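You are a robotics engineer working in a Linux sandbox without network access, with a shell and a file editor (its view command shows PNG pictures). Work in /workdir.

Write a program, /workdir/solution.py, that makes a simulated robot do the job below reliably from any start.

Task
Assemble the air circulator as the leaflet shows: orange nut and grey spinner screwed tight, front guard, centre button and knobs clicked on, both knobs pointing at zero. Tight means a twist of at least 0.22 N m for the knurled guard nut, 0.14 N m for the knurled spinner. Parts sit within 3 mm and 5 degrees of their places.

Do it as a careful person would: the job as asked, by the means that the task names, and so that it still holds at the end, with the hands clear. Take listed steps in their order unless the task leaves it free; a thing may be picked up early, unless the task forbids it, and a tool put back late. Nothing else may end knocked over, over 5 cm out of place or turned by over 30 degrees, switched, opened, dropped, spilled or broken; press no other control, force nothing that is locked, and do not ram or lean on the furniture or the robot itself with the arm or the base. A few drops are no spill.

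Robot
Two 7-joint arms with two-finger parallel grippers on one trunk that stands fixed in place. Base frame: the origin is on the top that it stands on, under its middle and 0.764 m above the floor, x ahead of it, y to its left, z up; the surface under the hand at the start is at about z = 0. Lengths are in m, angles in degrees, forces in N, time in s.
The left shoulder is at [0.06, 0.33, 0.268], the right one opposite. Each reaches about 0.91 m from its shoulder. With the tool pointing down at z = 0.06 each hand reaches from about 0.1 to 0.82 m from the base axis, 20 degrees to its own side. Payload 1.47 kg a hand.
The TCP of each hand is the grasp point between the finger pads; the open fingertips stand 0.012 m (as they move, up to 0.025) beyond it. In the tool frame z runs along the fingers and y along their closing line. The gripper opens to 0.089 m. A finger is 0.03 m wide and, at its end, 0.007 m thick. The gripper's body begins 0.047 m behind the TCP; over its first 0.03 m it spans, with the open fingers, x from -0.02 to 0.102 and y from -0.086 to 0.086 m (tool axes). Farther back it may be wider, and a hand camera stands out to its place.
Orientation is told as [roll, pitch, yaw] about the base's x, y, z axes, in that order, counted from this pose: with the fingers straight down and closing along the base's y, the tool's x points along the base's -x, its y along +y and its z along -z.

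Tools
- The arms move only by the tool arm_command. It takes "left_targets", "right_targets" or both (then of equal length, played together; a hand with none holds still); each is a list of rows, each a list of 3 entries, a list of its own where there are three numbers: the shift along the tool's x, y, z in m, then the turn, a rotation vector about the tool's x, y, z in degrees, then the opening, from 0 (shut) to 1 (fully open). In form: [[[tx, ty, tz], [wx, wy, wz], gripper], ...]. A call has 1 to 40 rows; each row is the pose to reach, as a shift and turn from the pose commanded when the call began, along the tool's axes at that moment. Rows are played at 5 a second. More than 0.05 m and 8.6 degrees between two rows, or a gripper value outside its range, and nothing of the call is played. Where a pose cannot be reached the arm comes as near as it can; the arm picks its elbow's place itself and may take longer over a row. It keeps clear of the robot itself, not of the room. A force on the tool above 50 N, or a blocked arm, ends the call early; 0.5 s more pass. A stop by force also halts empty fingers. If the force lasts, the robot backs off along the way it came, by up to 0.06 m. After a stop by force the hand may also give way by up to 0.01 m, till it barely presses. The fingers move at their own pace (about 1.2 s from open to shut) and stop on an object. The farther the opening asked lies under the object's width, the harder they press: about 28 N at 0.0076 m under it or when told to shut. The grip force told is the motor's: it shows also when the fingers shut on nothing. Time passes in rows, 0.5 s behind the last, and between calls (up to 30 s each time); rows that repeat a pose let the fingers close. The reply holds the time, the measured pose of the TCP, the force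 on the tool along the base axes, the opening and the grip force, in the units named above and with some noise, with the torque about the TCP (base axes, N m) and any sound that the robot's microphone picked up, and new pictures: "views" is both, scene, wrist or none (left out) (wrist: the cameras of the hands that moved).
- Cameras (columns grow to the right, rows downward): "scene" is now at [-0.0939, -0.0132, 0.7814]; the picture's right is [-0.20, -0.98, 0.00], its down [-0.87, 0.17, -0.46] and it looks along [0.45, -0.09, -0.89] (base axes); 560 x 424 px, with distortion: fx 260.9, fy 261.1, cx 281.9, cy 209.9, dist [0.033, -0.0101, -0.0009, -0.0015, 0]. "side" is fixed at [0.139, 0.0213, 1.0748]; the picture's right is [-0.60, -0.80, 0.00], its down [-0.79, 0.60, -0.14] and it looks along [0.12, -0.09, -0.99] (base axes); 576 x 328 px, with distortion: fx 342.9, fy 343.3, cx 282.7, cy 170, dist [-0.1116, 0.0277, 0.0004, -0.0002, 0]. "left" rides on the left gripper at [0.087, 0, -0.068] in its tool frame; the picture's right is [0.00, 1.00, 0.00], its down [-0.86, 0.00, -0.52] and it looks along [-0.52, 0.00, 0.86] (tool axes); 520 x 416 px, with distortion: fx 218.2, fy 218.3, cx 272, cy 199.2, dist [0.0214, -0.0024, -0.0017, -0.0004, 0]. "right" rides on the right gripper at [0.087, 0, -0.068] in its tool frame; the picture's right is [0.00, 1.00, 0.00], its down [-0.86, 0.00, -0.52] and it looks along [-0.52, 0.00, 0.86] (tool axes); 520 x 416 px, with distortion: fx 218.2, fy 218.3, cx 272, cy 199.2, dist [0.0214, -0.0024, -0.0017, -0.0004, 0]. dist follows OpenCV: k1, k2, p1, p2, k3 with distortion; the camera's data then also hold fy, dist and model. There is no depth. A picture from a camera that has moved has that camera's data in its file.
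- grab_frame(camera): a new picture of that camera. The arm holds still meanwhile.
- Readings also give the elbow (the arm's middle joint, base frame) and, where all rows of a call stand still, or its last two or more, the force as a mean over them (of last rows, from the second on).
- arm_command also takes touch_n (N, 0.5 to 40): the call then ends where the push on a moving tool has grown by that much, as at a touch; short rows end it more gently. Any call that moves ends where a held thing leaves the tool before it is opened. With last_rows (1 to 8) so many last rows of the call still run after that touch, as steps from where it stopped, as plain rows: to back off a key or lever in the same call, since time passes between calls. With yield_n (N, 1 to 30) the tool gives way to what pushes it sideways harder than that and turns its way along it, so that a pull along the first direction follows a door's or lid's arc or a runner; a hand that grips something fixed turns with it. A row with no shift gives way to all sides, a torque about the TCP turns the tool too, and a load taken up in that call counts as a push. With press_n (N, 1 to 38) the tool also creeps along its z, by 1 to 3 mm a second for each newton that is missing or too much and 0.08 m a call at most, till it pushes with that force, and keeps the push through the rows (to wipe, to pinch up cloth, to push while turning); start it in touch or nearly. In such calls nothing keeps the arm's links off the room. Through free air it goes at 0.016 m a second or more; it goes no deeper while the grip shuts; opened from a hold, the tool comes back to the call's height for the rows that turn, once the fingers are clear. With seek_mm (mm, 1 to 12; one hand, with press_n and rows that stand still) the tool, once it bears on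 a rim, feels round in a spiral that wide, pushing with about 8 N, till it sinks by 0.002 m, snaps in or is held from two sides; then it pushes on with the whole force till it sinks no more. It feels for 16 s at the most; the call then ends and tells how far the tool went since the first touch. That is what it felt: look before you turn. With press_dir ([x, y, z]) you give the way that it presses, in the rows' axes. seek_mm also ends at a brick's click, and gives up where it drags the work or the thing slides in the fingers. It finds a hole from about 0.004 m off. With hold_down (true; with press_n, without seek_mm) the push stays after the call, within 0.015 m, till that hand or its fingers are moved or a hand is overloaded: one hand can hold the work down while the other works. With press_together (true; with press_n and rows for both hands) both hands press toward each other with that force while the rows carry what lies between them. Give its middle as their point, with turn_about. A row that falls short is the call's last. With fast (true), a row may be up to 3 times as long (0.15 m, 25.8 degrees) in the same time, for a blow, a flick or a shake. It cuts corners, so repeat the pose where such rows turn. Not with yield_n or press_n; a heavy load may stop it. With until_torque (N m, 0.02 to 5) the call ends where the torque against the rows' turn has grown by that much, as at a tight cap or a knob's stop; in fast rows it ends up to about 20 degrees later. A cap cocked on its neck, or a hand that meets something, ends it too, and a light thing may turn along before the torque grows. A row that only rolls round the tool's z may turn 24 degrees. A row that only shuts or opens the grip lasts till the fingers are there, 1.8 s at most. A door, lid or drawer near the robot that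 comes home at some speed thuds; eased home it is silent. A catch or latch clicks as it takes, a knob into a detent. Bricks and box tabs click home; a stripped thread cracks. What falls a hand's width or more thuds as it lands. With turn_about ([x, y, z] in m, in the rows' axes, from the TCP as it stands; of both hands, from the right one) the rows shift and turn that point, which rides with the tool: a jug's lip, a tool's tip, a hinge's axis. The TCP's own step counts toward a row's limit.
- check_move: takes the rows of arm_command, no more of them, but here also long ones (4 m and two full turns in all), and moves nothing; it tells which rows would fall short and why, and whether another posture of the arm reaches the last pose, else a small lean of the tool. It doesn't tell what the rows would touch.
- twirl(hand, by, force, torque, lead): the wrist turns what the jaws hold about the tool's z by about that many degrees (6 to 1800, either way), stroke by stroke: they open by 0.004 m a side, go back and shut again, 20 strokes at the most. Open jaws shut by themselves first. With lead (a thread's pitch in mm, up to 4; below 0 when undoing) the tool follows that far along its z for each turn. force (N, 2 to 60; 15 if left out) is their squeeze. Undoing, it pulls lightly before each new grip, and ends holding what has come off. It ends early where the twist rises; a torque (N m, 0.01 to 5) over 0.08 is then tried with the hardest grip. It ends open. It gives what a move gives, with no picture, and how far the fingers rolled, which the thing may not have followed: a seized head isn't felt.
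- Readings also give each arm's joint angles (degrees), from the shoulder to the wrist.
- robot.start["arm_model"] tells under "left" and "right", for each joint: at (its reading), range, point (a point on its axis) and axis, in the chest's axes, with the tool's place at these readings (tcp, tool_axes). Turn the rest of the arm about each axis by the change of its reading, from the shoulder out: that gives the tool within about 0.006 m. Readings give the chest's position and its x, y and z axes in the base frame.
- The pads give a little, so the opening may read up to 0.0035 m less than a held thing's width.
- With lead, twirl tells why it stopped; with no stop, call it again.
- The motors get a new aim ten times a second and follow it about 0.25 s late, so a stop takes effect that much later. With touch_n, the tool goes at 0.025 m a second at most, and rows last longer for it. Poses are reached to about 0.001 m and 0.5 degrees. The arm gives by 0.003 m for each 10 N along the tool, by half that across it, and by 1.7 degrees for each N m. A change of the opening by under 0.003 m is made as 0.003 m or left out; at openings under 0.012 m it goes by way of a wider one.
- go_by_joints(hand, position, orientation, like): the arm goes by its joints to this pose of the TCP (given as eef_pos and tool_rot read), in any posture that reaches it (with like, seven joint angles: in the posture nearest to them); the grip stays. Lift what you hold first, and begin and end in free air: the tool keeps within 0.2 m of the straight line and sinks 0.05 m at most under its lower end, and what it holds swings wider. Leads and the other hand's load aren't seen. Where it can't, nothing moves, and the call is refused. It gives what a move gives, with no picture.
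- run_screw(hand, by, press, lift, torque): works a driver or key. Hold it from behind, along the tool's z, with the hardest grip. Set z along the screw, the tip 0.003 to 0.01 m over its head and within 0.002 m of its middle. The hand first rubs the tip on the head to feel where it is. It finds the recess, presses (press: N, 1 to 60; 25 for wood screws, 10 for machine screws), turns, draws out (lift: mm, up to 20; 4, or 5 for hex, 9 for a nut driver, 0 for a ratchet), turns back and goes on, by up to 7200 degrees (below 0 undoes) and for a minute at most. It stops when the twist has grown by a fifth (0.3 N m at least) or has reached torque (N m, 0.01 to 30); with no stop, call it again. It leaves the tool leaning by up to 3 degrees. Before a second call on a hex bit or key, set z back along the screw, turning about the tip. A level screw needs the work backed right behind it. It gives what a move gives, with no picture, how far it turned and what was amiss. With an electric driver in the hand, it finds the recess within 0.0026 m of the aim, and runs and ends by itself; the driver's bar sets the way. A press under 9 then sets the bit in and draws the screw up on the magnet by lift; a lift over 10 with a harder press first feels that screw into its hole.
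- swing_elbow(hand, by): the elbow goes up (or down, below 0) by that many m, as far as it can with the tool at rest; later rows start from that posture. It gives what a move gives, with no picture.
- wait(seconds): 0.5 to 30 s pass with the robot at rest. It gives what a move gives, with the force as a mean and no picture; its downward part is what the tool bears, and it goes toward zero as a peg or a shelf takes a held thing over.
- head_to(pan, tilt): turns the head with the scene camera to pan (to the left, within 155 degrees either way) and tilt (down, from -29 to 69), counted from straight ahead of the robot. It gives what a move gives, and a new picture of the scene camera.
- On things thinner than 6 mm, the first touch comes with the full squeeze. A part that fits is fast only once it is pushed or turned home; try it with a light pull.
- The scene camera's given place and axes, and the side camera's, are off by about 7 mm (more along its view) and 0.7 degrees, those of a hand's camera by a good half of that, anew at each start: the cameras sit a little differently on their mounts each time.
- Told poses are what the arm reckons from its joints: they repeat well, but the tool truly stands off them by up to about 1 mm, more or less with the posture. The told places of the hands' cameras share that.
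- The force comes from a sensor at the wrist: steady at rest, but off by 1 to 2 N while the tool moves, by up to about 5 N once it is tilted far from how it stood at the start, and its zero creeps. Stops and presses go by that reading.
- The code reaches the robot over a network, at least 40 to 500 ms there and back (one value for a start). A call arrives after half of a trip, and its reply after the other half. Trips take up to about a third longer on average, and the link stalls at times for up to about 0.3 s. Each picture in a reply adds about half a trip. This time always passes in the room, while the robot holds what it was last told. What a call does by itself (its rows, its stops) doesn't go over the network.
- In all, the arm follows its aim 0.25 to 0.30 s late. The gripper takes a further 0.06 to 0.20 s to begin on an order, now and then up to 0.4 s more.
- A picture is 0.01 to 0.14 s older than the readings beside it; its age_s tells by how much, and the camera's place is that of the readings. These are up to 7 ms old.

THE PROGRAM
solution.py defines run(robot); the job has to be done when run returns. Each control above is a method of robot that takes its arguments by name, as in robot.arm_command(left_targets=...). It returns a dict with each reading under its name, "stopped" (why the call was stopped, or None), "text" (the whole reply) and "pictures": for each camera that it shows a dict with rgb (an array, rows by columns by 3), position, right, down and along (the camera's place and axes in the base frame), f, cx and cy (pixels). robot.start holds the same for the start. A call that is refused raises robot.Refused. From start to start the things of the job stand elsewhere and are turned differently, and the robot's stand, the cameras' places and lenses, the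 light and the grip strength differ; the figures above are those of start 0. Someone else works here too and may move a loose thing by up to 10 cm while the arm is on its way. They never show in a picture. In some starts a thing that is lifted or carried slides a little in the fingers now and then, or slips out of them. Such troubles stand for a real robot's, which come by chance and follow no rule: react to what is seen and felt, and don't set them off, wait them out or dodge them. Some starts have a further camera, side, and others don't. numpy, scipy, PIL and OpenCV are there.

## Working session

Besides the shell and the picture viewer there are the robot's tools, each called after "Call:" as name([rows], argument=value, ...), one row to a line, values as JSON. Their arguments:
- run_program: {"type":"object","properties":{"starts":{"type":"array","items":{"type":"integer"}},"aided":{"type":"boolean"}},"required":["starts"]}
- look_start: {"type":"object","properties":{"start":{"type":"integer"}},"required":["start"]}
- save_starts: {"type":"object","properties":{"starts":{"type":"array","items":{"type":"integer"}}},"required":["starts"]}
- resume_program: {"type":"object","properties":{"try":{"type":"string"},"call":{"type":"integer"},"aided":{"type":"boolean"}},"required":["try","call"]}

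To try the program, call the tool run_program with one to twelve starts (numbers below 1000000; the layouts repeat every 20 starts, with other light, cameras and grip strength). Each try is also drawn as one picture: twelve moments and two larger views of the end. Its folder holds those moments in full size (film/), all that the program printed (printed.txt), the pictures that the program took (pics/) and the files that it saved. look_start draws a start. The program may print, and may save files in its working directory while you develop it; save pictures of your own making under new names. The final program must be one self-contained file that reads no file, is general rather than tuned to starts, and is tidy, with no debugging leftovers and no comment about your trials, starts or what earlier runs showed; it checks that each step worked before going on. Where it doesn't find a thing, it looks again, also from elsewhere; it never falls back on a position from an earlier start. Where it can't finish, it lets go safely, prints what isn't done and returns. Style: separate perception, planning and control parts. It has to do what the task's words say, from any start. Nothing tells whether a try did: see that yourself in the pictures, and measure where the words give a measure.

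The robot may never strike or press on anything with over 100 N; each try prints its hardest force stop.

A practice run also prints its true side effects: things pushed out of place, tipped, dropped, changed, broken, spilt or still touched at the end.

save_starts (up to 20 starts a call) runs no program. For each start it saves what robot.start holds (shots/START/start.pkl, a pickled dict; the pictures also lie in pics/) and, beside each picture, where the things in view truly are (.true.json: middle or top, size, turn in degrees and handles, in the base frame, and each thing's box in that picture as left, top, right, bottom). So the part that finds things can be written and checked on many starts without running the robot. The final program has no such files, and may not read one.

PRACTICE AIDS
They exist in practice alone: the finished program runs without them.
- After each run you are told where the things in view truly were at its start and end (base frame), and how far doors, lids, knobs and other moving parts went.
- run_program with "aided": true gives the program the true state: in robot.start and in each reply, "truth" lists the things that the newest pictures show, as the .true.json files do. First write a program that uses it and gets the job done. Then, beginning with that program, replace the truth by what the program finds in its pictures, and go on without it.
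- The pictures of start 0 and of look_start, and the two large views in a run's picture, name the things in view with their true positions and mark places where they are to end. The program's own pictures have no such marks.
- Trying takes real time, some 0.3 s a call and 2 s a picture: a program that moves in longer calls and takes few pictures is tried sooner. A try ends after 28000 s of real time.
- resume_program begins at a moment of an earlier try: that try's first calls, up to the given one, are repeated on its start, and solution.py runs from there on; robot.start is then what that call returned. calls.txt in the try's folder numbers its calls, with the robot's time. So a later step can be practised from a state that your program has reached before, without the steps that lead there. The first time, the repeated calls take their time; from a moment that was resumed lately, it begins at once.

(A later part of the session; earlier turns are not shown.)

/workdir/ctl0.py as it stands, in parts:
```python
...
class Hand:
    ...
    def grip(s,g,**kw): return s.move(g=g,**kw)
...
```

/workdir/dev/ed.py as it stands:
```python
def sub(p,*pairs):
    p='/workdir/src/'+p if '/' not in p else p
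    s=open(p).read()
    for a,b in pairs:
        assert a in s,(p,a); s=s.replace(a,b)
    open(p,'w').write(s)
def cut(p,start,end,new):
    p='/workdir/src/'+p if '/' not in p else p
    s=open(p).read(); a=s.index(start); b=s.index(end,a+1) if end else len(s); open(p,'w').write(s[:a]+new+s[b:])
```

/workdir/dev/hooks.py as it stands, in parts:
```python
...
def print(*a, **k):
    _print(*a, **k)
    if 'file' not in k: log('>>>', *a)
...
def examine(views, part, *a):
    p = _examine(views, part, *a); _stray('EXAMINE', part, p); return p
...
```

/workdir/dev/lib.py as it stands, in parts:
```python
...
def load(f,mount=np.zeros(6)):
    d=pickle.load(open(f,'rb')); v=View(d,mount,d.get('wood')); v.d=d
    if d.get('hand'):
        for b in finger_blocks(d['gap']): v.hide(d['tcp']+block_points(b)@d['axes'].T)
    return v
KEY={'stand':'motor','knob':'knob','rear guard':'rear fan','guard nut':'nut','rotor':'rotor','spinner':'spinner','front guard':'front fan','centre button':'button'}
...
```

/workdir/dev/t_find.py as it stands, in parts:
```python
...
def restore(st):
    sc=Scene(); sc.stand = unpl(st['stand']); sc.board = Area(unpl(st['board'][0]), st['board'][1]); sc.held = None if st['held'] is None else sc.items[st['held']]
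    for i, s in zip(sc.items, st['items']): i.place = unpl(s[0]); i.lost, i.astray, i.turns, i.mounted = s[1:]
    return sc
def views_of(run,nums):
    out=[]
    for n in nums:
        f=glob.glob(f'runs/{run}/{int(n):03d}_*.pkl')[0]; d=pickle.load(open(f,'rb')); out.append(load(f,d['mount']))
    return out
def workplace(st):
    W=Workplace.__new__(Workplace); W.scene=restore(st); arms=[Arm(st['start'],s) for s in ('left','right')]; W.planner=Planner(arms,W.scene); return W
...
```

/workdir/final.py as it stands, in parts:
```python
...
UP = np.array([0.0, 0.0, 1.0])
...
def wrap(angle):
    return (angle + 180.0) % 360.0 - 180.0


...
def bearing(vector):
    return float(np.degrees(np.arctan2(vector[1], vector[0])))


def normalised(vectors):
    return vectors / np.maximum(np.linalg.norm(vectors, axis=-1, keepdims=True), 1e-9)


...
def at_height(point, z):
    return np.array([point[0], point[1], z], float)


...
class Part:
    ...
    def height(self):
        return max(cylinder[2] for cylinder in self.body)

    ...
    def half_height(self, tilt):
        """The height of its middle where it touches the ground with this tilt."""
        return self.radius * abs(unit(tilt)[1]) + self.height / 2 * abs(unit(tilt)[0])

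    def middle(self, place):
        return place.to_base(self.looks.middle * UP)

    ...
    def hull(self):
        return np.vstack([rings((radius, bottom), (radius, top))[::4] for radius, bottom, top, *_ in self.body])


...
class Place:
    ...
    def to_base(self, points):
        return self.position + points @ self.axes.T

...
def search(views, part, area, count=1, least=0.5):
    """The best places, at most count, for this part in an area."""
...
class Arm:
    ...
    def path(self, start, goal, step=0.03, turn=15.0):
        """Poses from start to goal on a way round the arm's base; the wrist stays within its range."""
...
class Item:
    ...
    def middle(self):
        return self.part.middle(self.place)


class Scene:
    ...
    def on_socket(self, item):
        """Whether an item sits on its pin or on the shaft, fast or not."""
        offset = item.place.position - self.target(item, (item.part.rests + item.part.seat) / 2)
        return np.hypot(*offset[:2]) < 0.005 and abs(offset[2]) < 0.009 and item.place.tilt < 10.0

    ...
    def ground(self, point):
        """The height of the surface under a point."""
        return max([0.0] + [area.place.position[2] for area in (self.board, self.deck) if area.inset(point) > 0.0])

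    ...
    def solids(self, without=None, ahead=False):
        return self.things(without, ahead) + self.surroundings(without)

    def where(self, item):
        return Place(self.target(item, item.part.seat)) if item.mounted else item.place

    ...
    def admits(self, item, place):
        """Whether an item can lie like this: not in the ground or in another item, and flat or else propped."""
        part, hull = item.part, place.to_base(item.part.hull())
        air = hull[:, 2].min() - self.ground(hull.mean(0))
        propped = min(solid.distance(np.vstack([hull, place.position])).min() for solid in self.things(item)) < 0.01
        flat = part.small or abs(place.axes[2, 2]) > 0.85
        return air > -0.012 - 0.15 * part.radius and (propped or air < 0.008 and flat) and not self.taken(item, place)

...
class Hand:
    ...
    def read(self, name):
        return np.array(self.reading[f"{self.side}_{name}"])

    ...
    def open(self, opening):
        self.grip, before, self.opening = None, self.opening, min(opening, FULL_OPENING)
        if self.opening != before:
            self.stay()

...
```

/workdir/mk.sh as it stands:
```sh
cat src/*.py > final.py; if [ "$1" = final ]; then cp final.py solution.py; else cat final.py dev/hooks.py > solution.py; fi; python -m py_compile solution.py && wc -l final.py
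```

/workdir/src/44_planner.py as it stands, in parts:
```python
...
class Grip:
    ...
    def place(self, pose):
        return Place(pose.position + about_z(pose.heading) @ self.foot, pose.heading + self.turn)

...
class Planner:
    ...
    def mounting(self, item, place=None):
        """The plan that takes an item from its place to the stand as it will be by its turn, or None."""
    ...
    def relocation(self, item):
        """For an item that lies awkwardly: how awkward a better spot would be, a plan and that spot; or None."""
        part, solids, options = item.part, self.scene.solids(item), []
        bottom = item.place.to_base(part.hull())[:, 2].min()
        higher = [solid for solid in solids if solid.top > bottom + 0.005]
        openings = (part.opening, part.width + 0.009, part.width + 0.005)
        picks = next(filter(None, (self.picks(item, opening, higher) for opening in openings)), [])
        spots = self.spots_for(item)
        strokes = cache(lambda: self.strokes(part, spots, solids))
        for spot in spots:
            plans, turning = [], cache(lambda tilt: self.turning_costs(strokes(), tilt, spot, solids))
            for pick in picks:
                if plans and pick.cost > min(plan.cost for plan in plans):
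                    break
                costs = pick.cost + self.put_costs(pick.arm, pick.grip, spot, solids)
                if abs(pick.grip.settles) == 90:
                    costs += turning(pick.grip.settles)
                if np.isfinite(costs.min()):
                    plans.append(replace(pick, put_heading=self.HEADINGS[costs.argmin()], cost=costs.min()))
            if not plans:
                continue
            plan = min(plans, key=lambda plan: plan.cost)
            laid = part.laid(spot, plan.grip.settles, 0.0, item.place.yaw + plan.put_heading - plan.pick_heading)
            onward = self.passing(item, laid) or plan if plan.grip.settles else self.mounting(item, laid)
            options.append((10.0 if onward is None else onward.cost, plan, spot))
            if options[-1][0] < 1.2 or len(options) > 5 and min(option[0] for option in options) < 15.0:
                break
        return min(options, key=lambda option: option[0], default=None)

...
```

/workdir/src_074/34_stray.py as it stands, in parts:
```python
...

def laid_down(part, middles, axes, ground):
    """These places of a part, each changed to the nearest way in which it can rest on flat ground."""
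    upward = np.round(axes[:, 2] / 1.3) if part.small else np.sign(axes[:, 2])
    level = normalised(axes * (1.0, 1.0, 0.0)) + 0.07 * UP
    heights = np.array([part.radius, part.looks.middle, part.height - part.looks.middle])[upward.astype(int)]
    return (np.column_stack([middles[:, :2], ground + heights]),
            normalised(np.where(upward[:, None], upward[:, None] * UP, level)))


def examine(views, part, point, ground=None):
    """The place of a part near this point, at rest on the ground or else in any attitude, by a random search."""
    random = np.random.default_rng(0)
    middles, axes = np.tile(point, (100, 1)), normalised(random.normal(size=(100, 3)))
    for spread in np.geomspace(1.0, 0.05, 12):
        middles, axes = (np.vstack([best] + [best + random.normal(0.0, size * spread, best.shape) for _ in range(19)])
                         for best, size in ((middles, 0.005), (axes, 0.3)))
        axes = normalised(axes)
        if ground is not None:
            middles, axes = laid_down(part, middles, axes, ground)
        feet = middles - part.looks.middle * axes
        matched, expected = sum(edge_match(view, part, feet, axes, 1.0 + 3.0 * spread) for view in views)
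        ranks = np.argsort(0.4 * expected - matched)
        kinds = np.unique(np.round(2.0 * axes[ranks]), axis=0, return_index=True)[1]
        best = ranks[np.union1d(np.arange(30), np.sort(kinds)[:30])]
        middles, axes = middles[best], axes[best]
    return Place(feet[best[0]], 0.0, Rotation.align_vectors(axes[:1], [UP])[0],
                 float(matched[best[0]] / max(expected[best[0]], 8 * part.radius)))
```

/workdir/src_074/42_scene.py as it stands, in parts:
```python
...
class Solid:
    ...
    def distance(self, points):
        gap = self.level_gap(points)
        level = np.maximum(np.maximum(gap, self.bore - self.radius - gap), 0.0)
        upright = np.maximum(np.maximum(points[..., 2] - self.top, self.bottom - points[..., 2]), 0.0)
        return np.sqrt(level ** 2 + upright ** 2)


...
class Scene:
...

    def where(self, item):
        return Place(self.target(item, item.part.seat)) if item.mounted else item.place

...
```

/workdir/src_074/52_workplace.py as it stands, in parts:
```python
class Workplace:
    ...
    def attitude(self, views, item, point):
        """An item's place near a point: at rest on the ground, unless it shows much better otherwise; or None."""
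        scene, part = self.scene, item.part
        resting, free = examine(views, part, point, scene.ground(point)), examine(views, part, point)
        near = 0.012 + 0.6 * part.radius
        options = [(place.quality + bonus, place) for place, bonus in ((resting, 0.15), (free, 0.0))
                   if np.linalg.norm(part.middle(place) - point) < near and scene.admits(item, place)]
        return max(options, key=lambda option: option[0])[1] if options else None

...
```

```bash
cd /workdir; cat > dev/t_att.py <<'E'
# usage: t_att.py PART_OF N : attitude hypotheses on all recorded close looks
_a=__import__('sys').argv; __name__='x'; exec(open('dev/t_find.py').read())
import re
cases=[]
for f in sorted(glob.glob('runs/*/log.txt')):
    if int(f[5:8])<55: continue
    looks=[]
    for l in open(f):
        m=re.match(r'\s+look (\d+)_\S*look_round',l)
        if m: looks.append(m.group(1))
        m=re.search(r'FOUND lost False astray \w+ (.*?) \[.*tilt (\d+) toward.*true tilt (\d+)',l)
        if m and len(looks)>=3: cases.append((f.split('/')[1],looks[-3:],m.group(1)))
        if 'FOUND' in l: looks=[]
cases=[c for c in cases if c[2] in ('spinner','knob','centre button','guard nut')]
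print(len(cases),file=sys.stderr)
_laid=laid_down
def laid_down(part,middles,axes,ground):
    m,a=_laid(part,middles,axes,0.0 if ground=='free' else ground)
    return (middles if ground=='free' else m),a
out=[]
for run,nums,name in cases[int(_a[1])::int(_a[2])]:
    try:
        V=views_of(run,nums); sc=restore(V[0].d['state'])
    except Exception as e: continue
    item=sc.held if sc.held is not None and sc.held.part.name==name else None
    if item is None: continue
    part=item.part; T=[t for v in V for t in v.d['truth'] or [] if KEY[name] in t['name']]
    if not T: continue
    t=min(T,key=lambda t:np.linalg.norm(np.array(t['centre'])-item.middle)); c=np.array(t['centre'])
    if np.linalg.norm(c-item.middle)>0.03: continue
    if abs(c[2]-sc.ground(c)-part.half_height(t['tilt']))<0.003 and t['tilt'] in (0,180): continue
    point=item.middle; t0=time.time()
    ps=[examine(V,part,point,g) for g in (sc.ground(point),'free',None)]
    print(run,nums[0],name,'z%.0f'%(c[2]*1e3),'tilt',t['tilt'],'|',' | '.join('t%3.0f q%.2f e%4.1f %s'%(p.tilt,p.quality,1e3*np.linalg.norm(p.to_base(part.height/2*UP)-c),'ok' if sc.admits(item,p) and np.linalg.norm(part.middle(p)-point)<0.012+0.6*part.radius else '--') for p in ps),flush=True)
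E
(timeout 560 python dev/t_att.py 0 2 > v/att0.txt &  timeout 560 python dev/t_att.py 1 2 > v/att1.txt; wait); sort v/att0.txt v/att1.txt | cut -c1-150
```

```text
060_start152 025 knob z22 tilt 84 | t 86 q0.75 e 1.4 ok | t 86 q0.76 e 2.9 ok | t 20 q0.62 e 1.8 ok
060_start152 038 knob z22 tilt 84 | t 86 q0.78 e 1.5 ok | t 86 q0.80 e 3.4 ok | t 18 q0.62 e 2.3 ok
060_start152 045 knob z22 tilt 84 | t 86 q0.80 e 1.4 ok | t 86 q0.80 e 3.3 ok | t 20 q0.68 e 0.7 ok
060_start152 099 guard nut z116 tilt 19 | t 86 q0.48 e55.2 -- | t180 q0.86 e 1.6 ok | t 18 q0.94 e 2.3 ok
060_start153 096 guard nut z108 tilt 180 | t 86 q0.45 e47.4 -- | t180 q0.92 e 1.0 ok | t  1 q0.92 e 1.2 ok
060_start153 105 guard nut z108 tilt 180 | t 86 q0.45 e47.4 -- | t180 q0.92 e 1.6 ok | t178 q0.92 e 1.4 ok
060_start153 114 guard nut z108 tilt 180 | t 86 q0.46 e47.4 -- | t180 q0.92 e 1.2 ok | t  3 q0.93 e 1.3 ok
060_start153 123 guard nut z108 tilt 180 | t 86 q0.43 e48.1 -- | t  0 q0.92 e 1.5 ok | t179 q0.92 e 1.5 ok
060_start153 132 guard nut z108 tilt 180 | t 86 q0.46 e47.2 -- | t180 q0.92 e 1.7 ok | t  3 q0.92 e 1.6 ok
060_start153 141 guard nut z108 tilt 180 | t 86 q0.46 e47.5 -- | t  0 q0.92 e 1.4 ok | t180 q0.92 e 1.5 ok
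060_start155 022 knob z22 tilt 84 | t 86 q0.72 e 0.8 ok | t  0 q0.63 e 2.2 ok | t  9 q0.64 e 2.4 ok
060_start155 103 spinner z24 tilt 85 | t 86 q0.65 e 0.2 ok | t 86 q0.69 e 1.6 ok | t 92 q0.71 e 2.0 ok
060_start155 109 spinner z24 tilt 85 | t 86 q0.65 e 0.1 ok | t 86 q0.67 e 1.6 ok | t 99 q0.67 e 1.3 ok
060_start156 049 knob z22 tilt 84 | t 86 q0.72 e 0.8 ok | t 86 q0.76 e 4.0 ok | t 22 q0.63 e 3.1 ok
060_start157 077 guard nut z115 tilt 0 | t 86 q0.44 e54.4 -- | t180 q0.88 e 1.7 ok | t  1 q0.88 e 1.6 ok
060_start158 068 guard nut z108 tilt 180 | t 86 q0.51 e46.9 -- | t180 q0.86 e 2.4 ok | t  5 q0.87 e 2.4 ok
060_start160 070 spinner z112 tilt 180 | t 86 q0.48 e64.5 -- | t180 q0.77 e 1.2 ok | t172 q0.77 e 0.8 ok
060_start161 042 knob z22 tilt 90 | t 86 q0.67 e 1.3 ok | t 86 q0.73 e 3.3 ok | t 23 q0.61 e 1.9 ok
060_start162 025 knob z22 tilt 84 | t 86 q0.74 e 1.3 ok | t 86 q0.75 e 2.6 ok | t 20 q0.59 e 2.5 ok
060_start162 032 knob z22 tilt 84 | t 86 q0.81 e 0.9 ok | t 86 q0.83 e 3.0 ok | t 85 q0.84 e 2.6 ok
063_start153 029 guard nut z108 tilt 180 | t 86 q0.46 e47.3 -- | t  0 q0.92 e 1.0 ok | t177 q0.92 e 0.8 ok
063_start153 036 guard nut z35 tilt 90 | t 86 q0.82 e 1.8 ok | t 86 q0.83 e 2.5 ok | t 90 q0.89 e 2.0 ok
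063_start153 043 guard nut z35 tilt 90 | t 86 q0.78 e 2.2 ok | t 86 q0.79 e 1.9 ok | t 90 q0.86 e 1.9 ok
065_start160 004 spinner z112 tilt 180 | t180 q0.44 e65.6 -- | t180 q0.79 e 2.0 ok | t174 q0.79 e 2.4 ok
065_start160 017 spinner z112 tilt 180 | t 86 q0.54 e62.0 -- | t180 q0.79 e 2.5 ok | t171 q0.80 e 3.2 ok
065_start160 031 spinner z24 tilt 85 | t 86 q0.65 e 1.7 ok | t 86 q0.65 e 1.7 ok | t 95 q0.66 e 1.0 ok
070_start36 038 knob z23 tilt 32 | t  0 q0.53 e 5.9 ok | t  0 q0.63 e 0.6 ok | t 26 q0.79 e 1.6 ok
070_start36 044 knob z23 tilt 32 | t 86 q0.66 e 1.0 ok | t  0 q0.67 e 0.9 ok | t 26 q0.82 e 1.8 ok
070_start36 050 knob z23 tilt 32 | t  0 q0.61 e 6.0 ok | t  0 q0.73 e 1.0 ok | t 24 q0.89 e 1.0 ok
071_start502 111 guard nut z108 tilt 180 | t 86 q0.45 e47.3 -- | t  0 q0.92 e 1.3 ok | t178 q0.92 e 1.2 ok
071_start505 081 spinner z117 tilt 90 | t 86 q0.31 e65.5 -- | t 86 q0.69 e 0.7 ok | t 94 q0.71 e 2.5 ok
071_start505 094 spinner z117 tilt 90 | t 86 q0.35 e65.5 -- | t 86 q0.90 e 0.9 ok | t 94 q0.87 e 2.5 ok
071_start505 101 spinner z24 tilt 85 | t 86 q0.73 e 1.0 ok | t 86 q0.74 e 1.6 ok | t 91 q0.74 e 1.3 ok
071_start505 108 spinner z24 tilt 85 | t 86 q0.80 e 1.1 ok | t 86 q0.82 e 1.6 ok | t 86 q0.81 e 1.7 ok
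071_start510 022 knob z22 tilt 23 | t  0 q0.56 e 4.6 ok | t  0 q0.67 e 1.2 ok | t 18 q0.74 e 1.6 ok
071_start513 114 spinner z117 tilt 85 | t 86 q0.35 e67.7 -- | t 86 q0.81 e 0.9 ok | t 92 q0.80 e 1.2 ok
071_start513 127 spinner z117 tilt 85 | t180 q0.39 e71.9 -- | t 86 q0.83 e 0.5 ok | t 91 q0.83 e 0.8 ok
071_start513 140 spinner z117 tilt 85 | t 86 q0.32 e67.3 -- | t 86 q0.80 e 0.7 ok | t109 q0.74 e 2.1 ok
071_start513 186 spinner z117 tilt 85 | t 86 q0.34 e67.8 -- | t 86 q0.85 e 0.4 ok | t101 q0.80 e 1.3 ok
071_start513 206 spinner z117 tilt 85 | t 86 q0.34 e67.8 -- | t 86 q0.84 e 0.5 ok | t 89 q0.85 e 0.6 ok
071_start513 226 spinner z117 tilt 85 | t 86 q0.33 e67.8 -- | t 86 q0.85 e 0.9 ok | t 89 q0.84 e 1.1 ok
071_start513 246 spinner z117 tilt 85 | t 86 q0.32 e67.9 -- | t 86 q0.84 e 0.7 ok | t 90 q0.84 e 1.2 ok
071_start513 302 spinner z117 tilt 87 | t 86 q0.38 e65.3 -- | t 86 q0.52 e 5.5 ok | t 60 q0.62 e12.8 ok
071_start513 349 spinner z117 tilt 86 | t 86 q0.28 e93.4 -- | t 86 q0.82 e 1.0 ok | t 89 q0.82 e 0.7 ok
071_start513 369 spinner z117 tilt 86 | t 86 q0.29 e94.0 -- | t 86 q0.83 e 0.7 ok | t 88 q0.83 e 0.7 ok
071_start514 090 spinner z134 tilt 170 | t 86 q0.39 e87.1 -- | t180 q0.78 e 2.7 ok | t171 q0.79 e 2.5 ok
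071_start514 103 spinner z112 tilt 180 | t 86 q0.53 e65.0 -- | t180 q0.82 e 1.3 ok | t171 q0.84 e 0.8 ok
071_start514 119 spinner z112 tilt 176 | t 86 q0.32 e65.0 -- | t  0 q0.44 e 8.2 ok | t145 q0.54 e 3.7 ok
071_start515 067 spinner z117 tilt 85 | t 86 q0.36 e70.8 -- | t 86 q0.70 e 1.0 ok | t 76 q0.77 e 1.5 ok
071_start515 080 spinner z117 tilt 90 | t 86 q0.33 e66.9 -- | t 86 q0.86 e 1.5 ok | t 89 q0.86 e 1.8 ok
071_start515 099 spinner z117 tilt 90 | t 86 q0.31 e65.7 -- | t 86 q0.62 e13.1 ok | t 66 q0.74 e 6.8 ok
071_start515 135 spinner z117 tilt 90 | t 86 q0.43 e71.9 -- | t 86 q0.68 e 2.5 ok | t 65 q0.74 e 6.5 ok
071_start515 171 spinner z117 tilt 90 | t 86 q0.33 e68.6 -- | t 86 q0.61 e14.9 ok | t 95 q0.72 e14.4 ok
071_start515 207 spinner z117 tilt 90 | t 86 q0.31 e67.9 -- | t 86 q0.55 e14.3 ok | t106 q0.63 e14.1 ok
071_start515 264 spinner z117 tilt 90 | t 86 q0.31 e67.6 -- | t 86 q0.56 e 2.7 ok | t105 q0.65 e13.5 ok
071_start515 300 spinner z117 tilt 90 | t 86 q0.32 e71.5 -- | t180 q0.47 e 8.3 ok | t106 q0.64 e12.6 ok
071_start515 336 spinner z117 tilt 90 | t 86 q0.31 e65.9 -- | t 86 q0.52 e12.8 ok | t106 q0.63 e13.8 ok
071_start515 385 spinner z117 tilt 90 | t 86 q0.39 e69.1 -- | t 86 q0.82 e 2.6 ok | t 96 q0.79 e 1.8 ok
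071_start515 405 spinner z117 tilt 90 | t 86 q0.40 e72.9 -- | t 86 q0.82 e 2.5 ok | t 91 q0.81 e 2.0 ok
071_start515 425 spinner z117 tilt 90 | t 86 q0.41 e68.8 -- | t 86 q0.79 e 1.9 ok | t 91 q0.80 e 2.1 ok
071_start515 445 spinner z117 tilt 90 | t 86 q0.41 e71.3 -- | t 86 q0.78 e 2.1 ok | t101 q0.75 e 1.2 ok
071_start519 051 guard nut z108 tilt 180 | t 86 q0.48 e47.9 -- | t180 q0.86 e 1.9 ok | t  1 q0.87 e 1.9 ok
072_start500 026 guard nut z108 tilt 0 | t 86 q0.44 e47.8 -- | t180 q0.87 e 1.1 ok | t178 q0.88 e 1.1 ok
073_start519 015 guard nut z108 tilt 180 | t 86 q0.45 e47.4 -- | t  0 q0.91 e 0.6 ok | t177 q0.91 e 0.8 ok
073_start519 022 guard nut z108 tilt 180 | t 86 q0.46 e47.7 -- | t  0 q0.91 e 1.3 ok | t176 q0.91 e 1.6 ok
073_start519 031 guard nut z108 tilt 180 | t 86 q0.44 e47.3 -- | t180 q0.91 e 0.9 ok | t179 q0.92 e 0.9 ok
075_start704 070 spinner z140 tilt 87 | t 86 q0.32 e92.5 -- | t 86 q0.71 e 1.3 ok | t 84 q0.71 e 1.3 ok
075_start704 083 spinner z112 tilt 180 | t 86 q0.48 e63.3 -- | t180 q0.88 e 2.5 ok | t178 q0.88 e 2.5 ok
075_start705 085 spinner z159 tilt 0 | t 86 q0.36 e111.1 -- | t  0 q0.79 e 2.2 ok | t 46 q0.81 e 2.6 ok
075_start705 110 spinner z159 tilt 0 | t 86 q0.36 e111.0 -- | t  0 q0.80 e 2.8 ok | t 14 q0.82 e 3.0 ok
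075_start705 123 spinner z159 tilt 0 | t 86 q0.33 e111.4 -- | t  0 q0.62 e 2.0 ok | t 42 q0.65 e 4.5 ok
075_start705 146 spinner z159 tilt 0 | t 86 q0.33 e110.9 -- | t  0 q0.60 e 1.2 ok | t 42 q0.67 e 3.6 ok
075_start705 163 spinner z159 tilt 0 | t 86 q0.37 e111.1 -- | t  0 q0.81 e 2.5 ok | t 19 q0.82 e 3.2 ok
075_start706 073 spinner z117 tilt 85 | t 86 q0.40 e65.4 -- | t 86 q0.70 e 2.8 ok | t 84 q0.70 e 2.8 ok
075_start706 086 spinner z117 tilt 85 | t180 q0.45 e71.6 -- | t 86 q0.77 e 2.8 ok | t 85 q0.77 e 2.8 ok
075_start706 092 spinner z117 tilt 86 | t 86 q0.49 e69.5 -- | t 86 q0.76 e 3.1 ok | t 94 q0.72 e 2.1 ok
075_start706 098 spinner z117 tilt 90 | t180 q0.47 e71.8 -- | t 86 q0.80 e 1.8 ok | t 97 q0.81 e 1.7 ok
075_start706 105 spinner z24 tilt 85 | t 86 q0.73 e 1.3 ok | t 86 q0.75 e 2.1 ok | t 84 q0.77 e 2.0 ok
075_start707 083 spinner z134 tilt 90 | t 86 q0.35 e90.2 -- | t 86 q0.64 e 1.5 ok | t 83 q0.65 e 1.3 ok
075_start707 096 spinner z113 tilt 164 | t 86 q0.46 e64.3 -- | t180 q0.86 e 1.9 ok | t169 q0.89 e 1.0 ok
075_start708 067 spinner z159 tilt 0 | t 86 q0.36 e110.3 -- | t  0 q0.76 e 2.7 ok | t 32 q0.77 e 2.6 ok
075_start708 074 spinner z159 tilt 0 | t 86 q0.37 e111.1 -- | t  0 q0.76 e 2.1 ok | t 29 q0.78 e 3.1 ok
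075_start708 081 spinner z159 tilt 0 | t 86 q0.36 e110.8 -- | t  0 q0.77 e 2.1 ok | t 39 q0.77 e 2.6 ok
075_start708 088 spinner z159 tilt 0 | t 86 q0.38 e112.7 -- | t  0 q0.72 e 2.2 ok | t 33 q0.76 e 3.0 ok
075_start709 096 spinner z159 tilt 0 | t 86 q0.31 e110.5 -- | t  0 q0.62 e 1.7 ok | t 42 q0.66 e 2.9 ok
075_start710 140 spinner z29 tilt 11 | t 86 q0.57 e 7.4 ok | t  0 q0.67 e 1.7 ok | t 53 q0.72 e 3.9 ok
075_start710 181 spinner z28 tilt 10 | t 86 q0.58 e 6.7 ok | t  0 q0.62 e 1.2 ok | t 55 q0.70 e 4.0 ok
075_start711 071 spinner z159 tilt 0 | t 86 q0.28 e111.3 -- | t  0 q0.70 e 2.2 ok | t 31 q0.74 e 3.2 ok
075_start711 078 spinner z159 tilt 0 | t 86 q0.29 e110.1 -- | t  0 q0.71 e 1.4 ok | t 21 q0.75 e 2.3 ok
075_start711 085 spinner z159 tilt 0 | t 86 q0.31 e111.5 -- | t  0 q0.70 e 2.2 ok | t 26 q0.72 e 2.1 ok
075_start711 092 spinner z159 tilt 0 | t 86 q0.30 e111.3 -- | t  0 q0.70 e 1.8 ok | t 28 q0.75 e 3.1 ok
075_start711 099 spinner z159 tilt 0 | t 86 q0.31 e111.0 -- | t  0 q0.71 e 2.3 ok | t 29 q0.73 e 3.7 ok
075_start711 106 spinner z159 tilt 0 | t 86 q0.27 e110.7 -- | t  0 q0.68 e 2.3 ok | t 29 q0.72 e 2.2 ok
075_start713 067 spinner z134 tilt 170 | t 86 q0.34 e88.8 -- | t180 q0.79 e 1.0 ok | t168 q0.80 e 2.1 ok
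075_start713 074 spinner z133 tilt 173 | t 86 q0.38 e86.3 -- | t180 q0.75 e 0.9 ok | t170 q0.77 e 1.4 ok
075_start713 087 spinner z112 tilt 180 | t 86 q0.49 e66.3 -- | t180 q0.83 e 2.6 ok | t175 q0.83 e 2.6 ok
075_start713 094 spinner z112 tilt 180 | t 86 q0.51 e65.7 -- | t180 q0.84 e 1.4 ok | t173 q0.85 e 1.6 ok
075_start713 101 spinner z112 tilt 180 | t 86 q0.44 e67.5 -- | t180 q0.85 e 1.8 ok | t169 q0.86 e 1.3 ok
075_start713 108 spinner z112 tilt 180 | t 86 q0.47 e67.4 -- | t180 q0.85 e 1.7 ok | t175 q0.86 e 1.9 ok
075_start713 115 spinner z112 tilt 180 | t 86 q0.54 e68.3 -- | t180 q0.85 e 2.3 ok | t169 q0.86 e 2.6 ok
075_start715 070 spinner z112 tilt 180 | t 86 q0.33 e64.2 -- | t180 q0.81 e 2.2 ok | t168 q0.82 e 2.8 ok
075_start715 098 spinner z112 tilt 180 | t 86 q0.43 e61.6 -- | t180 q0.84 e 1.2 ok | t175 q0.85 e 1.3 ok
075_start715 105 spinner z112 tilt 180 | t 86 q0.44 e62.0 -- | t180 q0.82 e 1.4 ok | t171 q0.84 e 1.3 ok
075_start715 112 spinner z112 tilt 180 | t 86 q0.51 e62.4 -- | t180 q0.83 e 1.9 ok | t168 q0.85 e 2.0 ok
075_start715 119 spinner z112 tilt 180 | t 86 q0.48 e63.0 -- | t180 q0.83 e 2.1 ok | t171 q0.84 e 2.7 ok
075_start715 126 spinner z112 tilt 180 | t 86 q0.46 e62.5 -- | t180 q0.87 e 1.0 ok | t172 q0.88 e 1.1 ok207
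207
```

```bash
cd /workdir; python - <<'E'
import sys; sys.path.insert(0,'dev')
from ed import *
cut('34_stray.py','def laid_down(','    random = np.random','''def laid_down(part, middles, axes, ground):
    """These places of a part, each changed to the nearest way to rest on this ground, or else at its own height."""
    upward = np.round(axes[:, 2] / 1.3) if part.small else np.sign(axes[:, 2])
    level = normalised(axes * (1.0, 1.0, 0.0)) + 0.07 * UP
    if ground is not None:
        heights = np.array([part.radius, part.looks.middle, part.height - part.looks.middle])[upward.astype(int)]
        middles = np.column_stack([middles[:, :2], ground + heights])
    return middles, normalised(np.where(upward[:, None], upward[:, None] * UP, level))


def examine(views, part, point, resting=False, ground=None):
    """The place of a part near this point, at rest on something flat or else in any attitude, by a random search."""
''')
sub('34_stray.py',('''        if ground is not None:
            middles, axes = laid_down''','''        if resting:
            middles, axes = laid_down'''))
cut('52_workplace.py','''        """An item's place near a point''','''                   if np.linalg.norm(part.middle(place) - point) < near''','''        """An item's place near a point, or None: on the ground or a flat thing, unless it shows better otherwise."""
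        scene, part = self.scene, item.part
        places = [examine(views, part, point, *rest) for rest in ((True, scene.ground(point)), (True,), ())]
        near = 0.012 + 0.6 * part.radius
        options = [(place.quality + bonus, place) for place, bonus in zip(places, (0.15, 0.06 * part.small, 0.0))
''')
E
cat > dev/t_side.py <<'E'
_a=__import__('sys').argv; __name__='x'; exec(open('dev/t_find.py').read())
def pl(p): return None if p is None else f'{p.arm.side} lean {p.grip.lean} foot {p.grip.foot[0]*1e3:.0f} sw {p.grip.swing} tilt {p.grip.tilt} open {p.opening:.3f} pick {p.pick_heading:.0f} cost {p.cost:.1f}'
for run,n in [('071_start505',81),('071_start505',94),('071_start513',114),('071_start513',127),('071_start513',186),('071_start513',349),('071_start515',67),('071_start515',80),('071_start515',385),('075_start704',70),('075_start706',73),('075_start706',86),('075_start706',98),('075_start707',83),('075_start707',96),('075_start710',140),('075_start713',67),('075_start713',87),('075_start715',98),('075_start711',71),('071_start514',90)]:
    V=views_of(run,[n,n+1,n+2]); W=workplace(V[0].d['state']); sc=W.scene; P=W.planner; item=sc.items[5]; part=item.part
    item.place=W.attitude(V,item,item.middle); item.astray=True; item.lost=False
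    off=item.middle-sc.stand.position; solids=sc.solids(item); bottom = item.place.to_base(part.hull())[:, 2].min(); higher = [s for s in solids if s.top > bottom + 0.005]
    picks=next(filter(None,(P.picks(item,o,higher) for o in (part.opening,part.width+0.009,part.width+0.005))),[])
    print(run,n,'r%.0f z%.0f tilt %.0f axis-radial %.0f'%(1e3*np.hypot(*off[:2]),1e3*item.middle[2],item.place.tilt,wrap(bearing(item.place.axes[:,2])-bearing(off))),'rotor on',sc.items[4].mounted,'socket',sc.on_socket(item),pl(picks[0]) if picks else None,flush=True)
E
python dev/t_side.py
```

```text
071_start505 81 r45 z117 tilt 86 axis-radial -55 rotor on True socket False None
071_start505 94 r46 z118 tilt 86 axis-radial -45 rotor on False socket False left lean 19.0 foot -8 sw 0.0 tilt -90.0 open 0.055 pick 350 cost 22.8
071_start513 114 r69 z117 tilt 86 axis-radial 179 rotor on True socket False None
071_start513 127 r69 z117 tilt 86 axis-radial 179 rotor on False socket False right lean -13.0 foot 18 sw 0.0 tilt -90.0 open 0.039 pick 40 cost 21.9
071_start513 186 r69 z117 tilt 86 axis-radial -180 rotor on True socket False None
071_start513 349 r69 z118 tilt 86 axis-radial -174 rotor on True socket False None
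071_start515 67 r65 z118 tilt 76 axis-radial 145 rotor on True socket False None
071_start515 80 r61 z117 tilt 86 axis-radial -171 rotor on False socket False right lean 13.0 foot -18 sw 0.0 tilt 90.0 open 0.055 pick 10 cost 21.4
071_start515 385 r70 z118 tilt 86 axis-radial -177 rotor on True socket False None
075_start704 70 r69 z140 tilt 86 axis-radial -173 rotor on True socket False None
075_start706 73 r60 z119 tilt 86 axis-radial -146 rotor on True socket False None
075_start706 86 r62 z118 tilt 86 axis-radial -152 rotor on False socket False right lean -13.0 foot 18 sw 0.0 tilt -90.0 open 0.055 pick 310 cost 24.7
075_start706 98 r62 z116 tilt 86 axis-radial -178 rotor on False socket False right lean 13.0 foot -18 sw 0.0 tilt 90.0 open 0.055 pick 120 cost 21.8
075_start707 83 r70 z135 tilt 86 axis-radial -175 rotor on True socket False None
075_start707 96 r41 z114 tilt 180 axis-radial -126 rotor on False socket False left lean 0.0 foot 0 sw 0.0 tilt 180.0 open 0.055 pick 310 cost 16.4
075_start710 140 r213 z28 tilt 0 axis-radial -90 rotor on False socket False None
075_start713 67 r65 z136 tilt 180 axis-radial 130 rotor on True socket False None
075_start713 87 r61 z115 tilt 180 axis-radial 139 rotor on False socket False right lean 13.0 foot -18 sw 0.0 tilt 180.0 open 0.055 pick 40 cost 21.2
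075_start715 98 r61 z114 tilt 180 axis-radial -176 rotor on False socket False right lean 13.0 foot -18 sw 0.0 tilt 180.0 open 0.055 pick 0 cost 21.6
075_start711 71 r1 z160 tilt 0 axis-radial -8 rotor on True socket True right lean 0.0 foot 0 sw 0.0 tilt 0.0 open 0.055 pick 30 cost 0.0
071_start514 90 r65 z135 tilt 180 axis-radial 116 rotor on True socket False None
```

```bash
cd /workdir; diff -r src src_074; cmp solution.py solution_074.py && echo "solution.py == 074"
```

```text
diff -r src/15_gripper.py src_074/15_gripper.py
35,40d34
< def jaw_sweep(opening, width):
<     """Points that the ends of the pads pass as they shut from an opening to a width."""
<     return np.array([(x, side * gap / 2, fingertip(gap) - 0.003)
<                      for gap in np.linspace(width, opening, 8) for side in (-1, 1) for x in (-0.012, 0.0, 0.012)])
< 
< 
diff -r src/34_stray.py src_074/34_stray.py
75c75
<     """These places of a part, each changed to the nearest way to rest on this ground, or else at its own height."""
---
>     """These places of a part, each changed to the nearest way in which it can rest on flat ground."""
78,81c78,80
<     if ground is not None:
<         heights = np.array([part.radius, part.looks.middle, part.height - part.looks.middle])[upward.astype(int)]
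<         middles = np.column_stack([middles[:, :2], ground + heights])
<     return middles, normalised(np.where(upward[:, None], upward[:, None] * UP, level))
---
>     heights = np.array([part.radius, part.looks.middle, part.height - part.looks.middle])[upward.astype(int)]
>     return (np.column_stack([middles[:, :2], ground + heights]),
>             normalised(np.where(upward[:, None], upward[:, None] * UP, level)))
84,85c83,84
< def examine(views, part, point, resting=False, ground=None):
<     """The place of a part near this point, at rest on something flat or else in any attitude, by a random search."""
---
> def examine(views, part, point, ground=None):
>     """The place of a part near this point, at rest on the ground or else in any attitude, by a random search."""
92c91
<         if resting:
---
>         if ground is not None:
diff -r src/44_planner.py src_074/44_planner.py
164c164
<         """For each heading, what speaks against picking a part up with this grip, and nothing else along with it."""
---
>         """For each heading, what speaks against picking a part up with this grip."""
167d166
<         costs[clearance(poses, jaw_sweep(opening, grip.part.width), solids, enough=0.001) <= 0.0] = np.inf
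diff -r src/52_workplace.py src_074/52_workplace.py
151c151
<         """An item's place near a point, or None: on the ground or a flat thing, unless it shows better otherwise."""
---
>         """An item's place near a point: at rest on the ground, unless it shows much better otherwise; or None."""
153c153
<         places = [examine(views, part, point, *rest) for rest in ((True, scene.ground(point)), (True,), ())]
---
>         resting, free = examine(views, part, point, scene.ground(point)), examine(views, part, point)
155c155
<         options = [(place.quality + bonus, place) for place, bonus in zip(places, (0.15, 0.06 * part.small, 0.0))
---
>         options = [(place.quality + bonus, place) for place, bonus in ((resting, 0.15), (free, 0.0))
solution.py == 074
```

```bash
cd /workdir; python - <<'E'
import sys; sys.path.insert(0,'dev')
from ed import *
sub('44_planner.py',('''        bottom = item.place.to_base(part.hull())[:, 2].min()
        higher = [solid for solid in solids if solid.top > bottom + 0.005]
        openings = (part.opening, part.width + 0.009, part.width + 0.005)
        picks = next(filter(None, (self.picks(item, opening, higher) for opening in openings)), [])
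''','''        openings = (part.opening, part.width + 0.009, part.width + 0.005)
        picks = next(filter(None, (self.picks(item, opening, self.scene.beside(item)) for opening in openings)), [])
'''))
sub('42_scene.py',('''    def where(self, item):''','''    def beside(self, item):
        """The obstacles to picking an item up: not what it lies on, even where that is uneven like a rotor."""
        heights = item.place.to_base(item.part.hull())[:, 2]
        under = at_height(item.middle, heights.min())
        return [solid for solid in self.solids(item)
                if solid.top > (under[2] + 0.005 if solid.distance(under) > 0.0 else heights.max())]

    def where(self, item):'''))
E
sed -i 's/solids=sc.solids(item); bottom = .*$/higher=sc.beside(item)/' dev/t_side.py; python dev/t_side.py
cat > dev/t_same.py <<'E'
# mounting plans with and without the sweep check, over the recorded states
_a=__import__('sys').argv; __name__='x'; exec(open('dev/t_find.py').read())
def pl(p): return None if p is None else (p.arm.side,p.grip.lean,round(p.grip.foot[1],3),int(p.pick_heading),int(p.put_heading),round(p.cost,2))
sweep=jaw_sweep; n=d=0
for run in sorted(glob.glob('runs/075_start7*'))[int(_a[1])::2]+sorted(glob.glob('runs/071_start5*'))[int(_a[1])::4]:
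    fs=sorted(glob.glob(run+'/state_*.pkl'),key=lambda f:int(f.split('_')[-1][:-4]))
    if not fs: continue
    W=workplace(pickle.load(open(fs[0],'rb')))
    for item in W.scene.items:
        jaw_sweep=sweep; a=pl(W.planner.mounting(item)); jaw_sweep=lambda o,w: np.array([[0,0,-1.0]]); b=pl(W.planner.mounting(item)); n+=1
        if a!=b: d+=1; print(run,item.part.name,a,b,flush=True)
print(n,'plans',d,'differ')
E
(timeout 300 python dev/t_same.py 0 & timeout 300 python dev/t_same.py 1; wait)
```

```text
071_start505 81 r45 z117 tilt 86 axis-radial -55 rotor on True socket False None
071_start505 94 r46 z118 tilt 86 axis-radial -45 rotor on False socket False left lean 19.0 foot -8 sw 0.0 tilt -90.0 open 0.055 pick 350 cost 22.8
071_start513 114 r69 z117 tilt 86 axis-radial 179 rotor on True socket False None
071_start513 127 r69 z117 tilt 86 axis-radial 179 rotor on False socket False right lean -13.0 foot 18 sw 0.0 tilt -90.0 open 0.039 pick 40 cost 21.9
071_start513 186 r69 z117 tilt 86 axis-radial -180 rotor on True socket False None
071_start513 349 r69 z118 tilt 86 axis-radial -174 rotor on True socket False None
071_start515 67 r65 z118 tilt 76 axis-radial 145 rotor on True socket False None
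071_start515 80 r61 z117 tilt 86 axis-radial -171 rotor on False socket False right lean 13.0 foot -18 sw 0.0 tilt 90.0 open 0.055 pick 10 cost 21.4
071_start515 385 r70 z118 tilt 86 axis-radial -177 rotor on True socket False None
075_start704 70 r69 z140 tilt 86 axis-radial -173 rotor on True socket False None
075_start706 73 r60 z119 tilt 86 axis-radial -146 rotor on True socket False None
075_start706 86 r62 z118 tilt 86 axis-radial -152 rotor on False socket False right lean -13.0 foot 18 sw 0.0 tilt -90.0 open 0.055 pick 310 cost 24.7
075_start706 98 r62 z116 tilt 86 axis-radial -178 rotor on False socket False right lean 13.0 foot -18 sw 0.0 tilt 90.0 open 0.055 pick 120 cost 21.8
075_start707 83 r70 z135 tilt 86 axis-radial -175 rotor on True socket False None
075_start707 96 r41 z114 tilt 180 axis-radial -126 rotor on False socket False left lean 0.0 foot 0 sw 0.0 tilt 180.0 open 0.055 pick 310 cost 16.4
075_start710 140 r213 z28 tilt 0 axis-radial -90 rotor on False socket False right lean 0.0 foot 0 sw 0.0 tilt 0.0 open 0.055 pick 40 cost 0.0
075_start713 67 r65 z136 tilt 180 axis-radial 130 rotor on True socket False right lean 13.0 foot -18 sw 0.0 tilt 180.0 open 0.055 pick 50 cost 21.9
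075_start713 87 r61 z115 tilt 180 axis-radial 139 rotor on False socket False right lean 13.0 foot -18 sw 0.0 tilt 180.0 open 0.055 pick 40 cost 21.2
075_start715 98 r61 z114 tilt 180 axis-radial -176 rotor on False socket False right lean 13.0 foot -18 sw 0.0 tilt 180.0 open 0.055 pick 0 cost 21.6
075_start711 71 r1 z160 tilt 0 axis-radial -8 rotor on True socket True right lean 0.0 foot 0 sw 0.0 tilt 0.0 open 0.055 pick 30 cost 0.0
071_start514 90 r65 z135 tilt 180 axis-radial 116 rotor on True socket False left lean -57.0 foot 15 sw 0.0 tilt 180.0 open 0.055 pick 240 cost 22.2
64 plans 0 differ
64 plans 0 differ
```

```bash
cd /workdir; sh mk.sh
```

```text
2269 final.py
```

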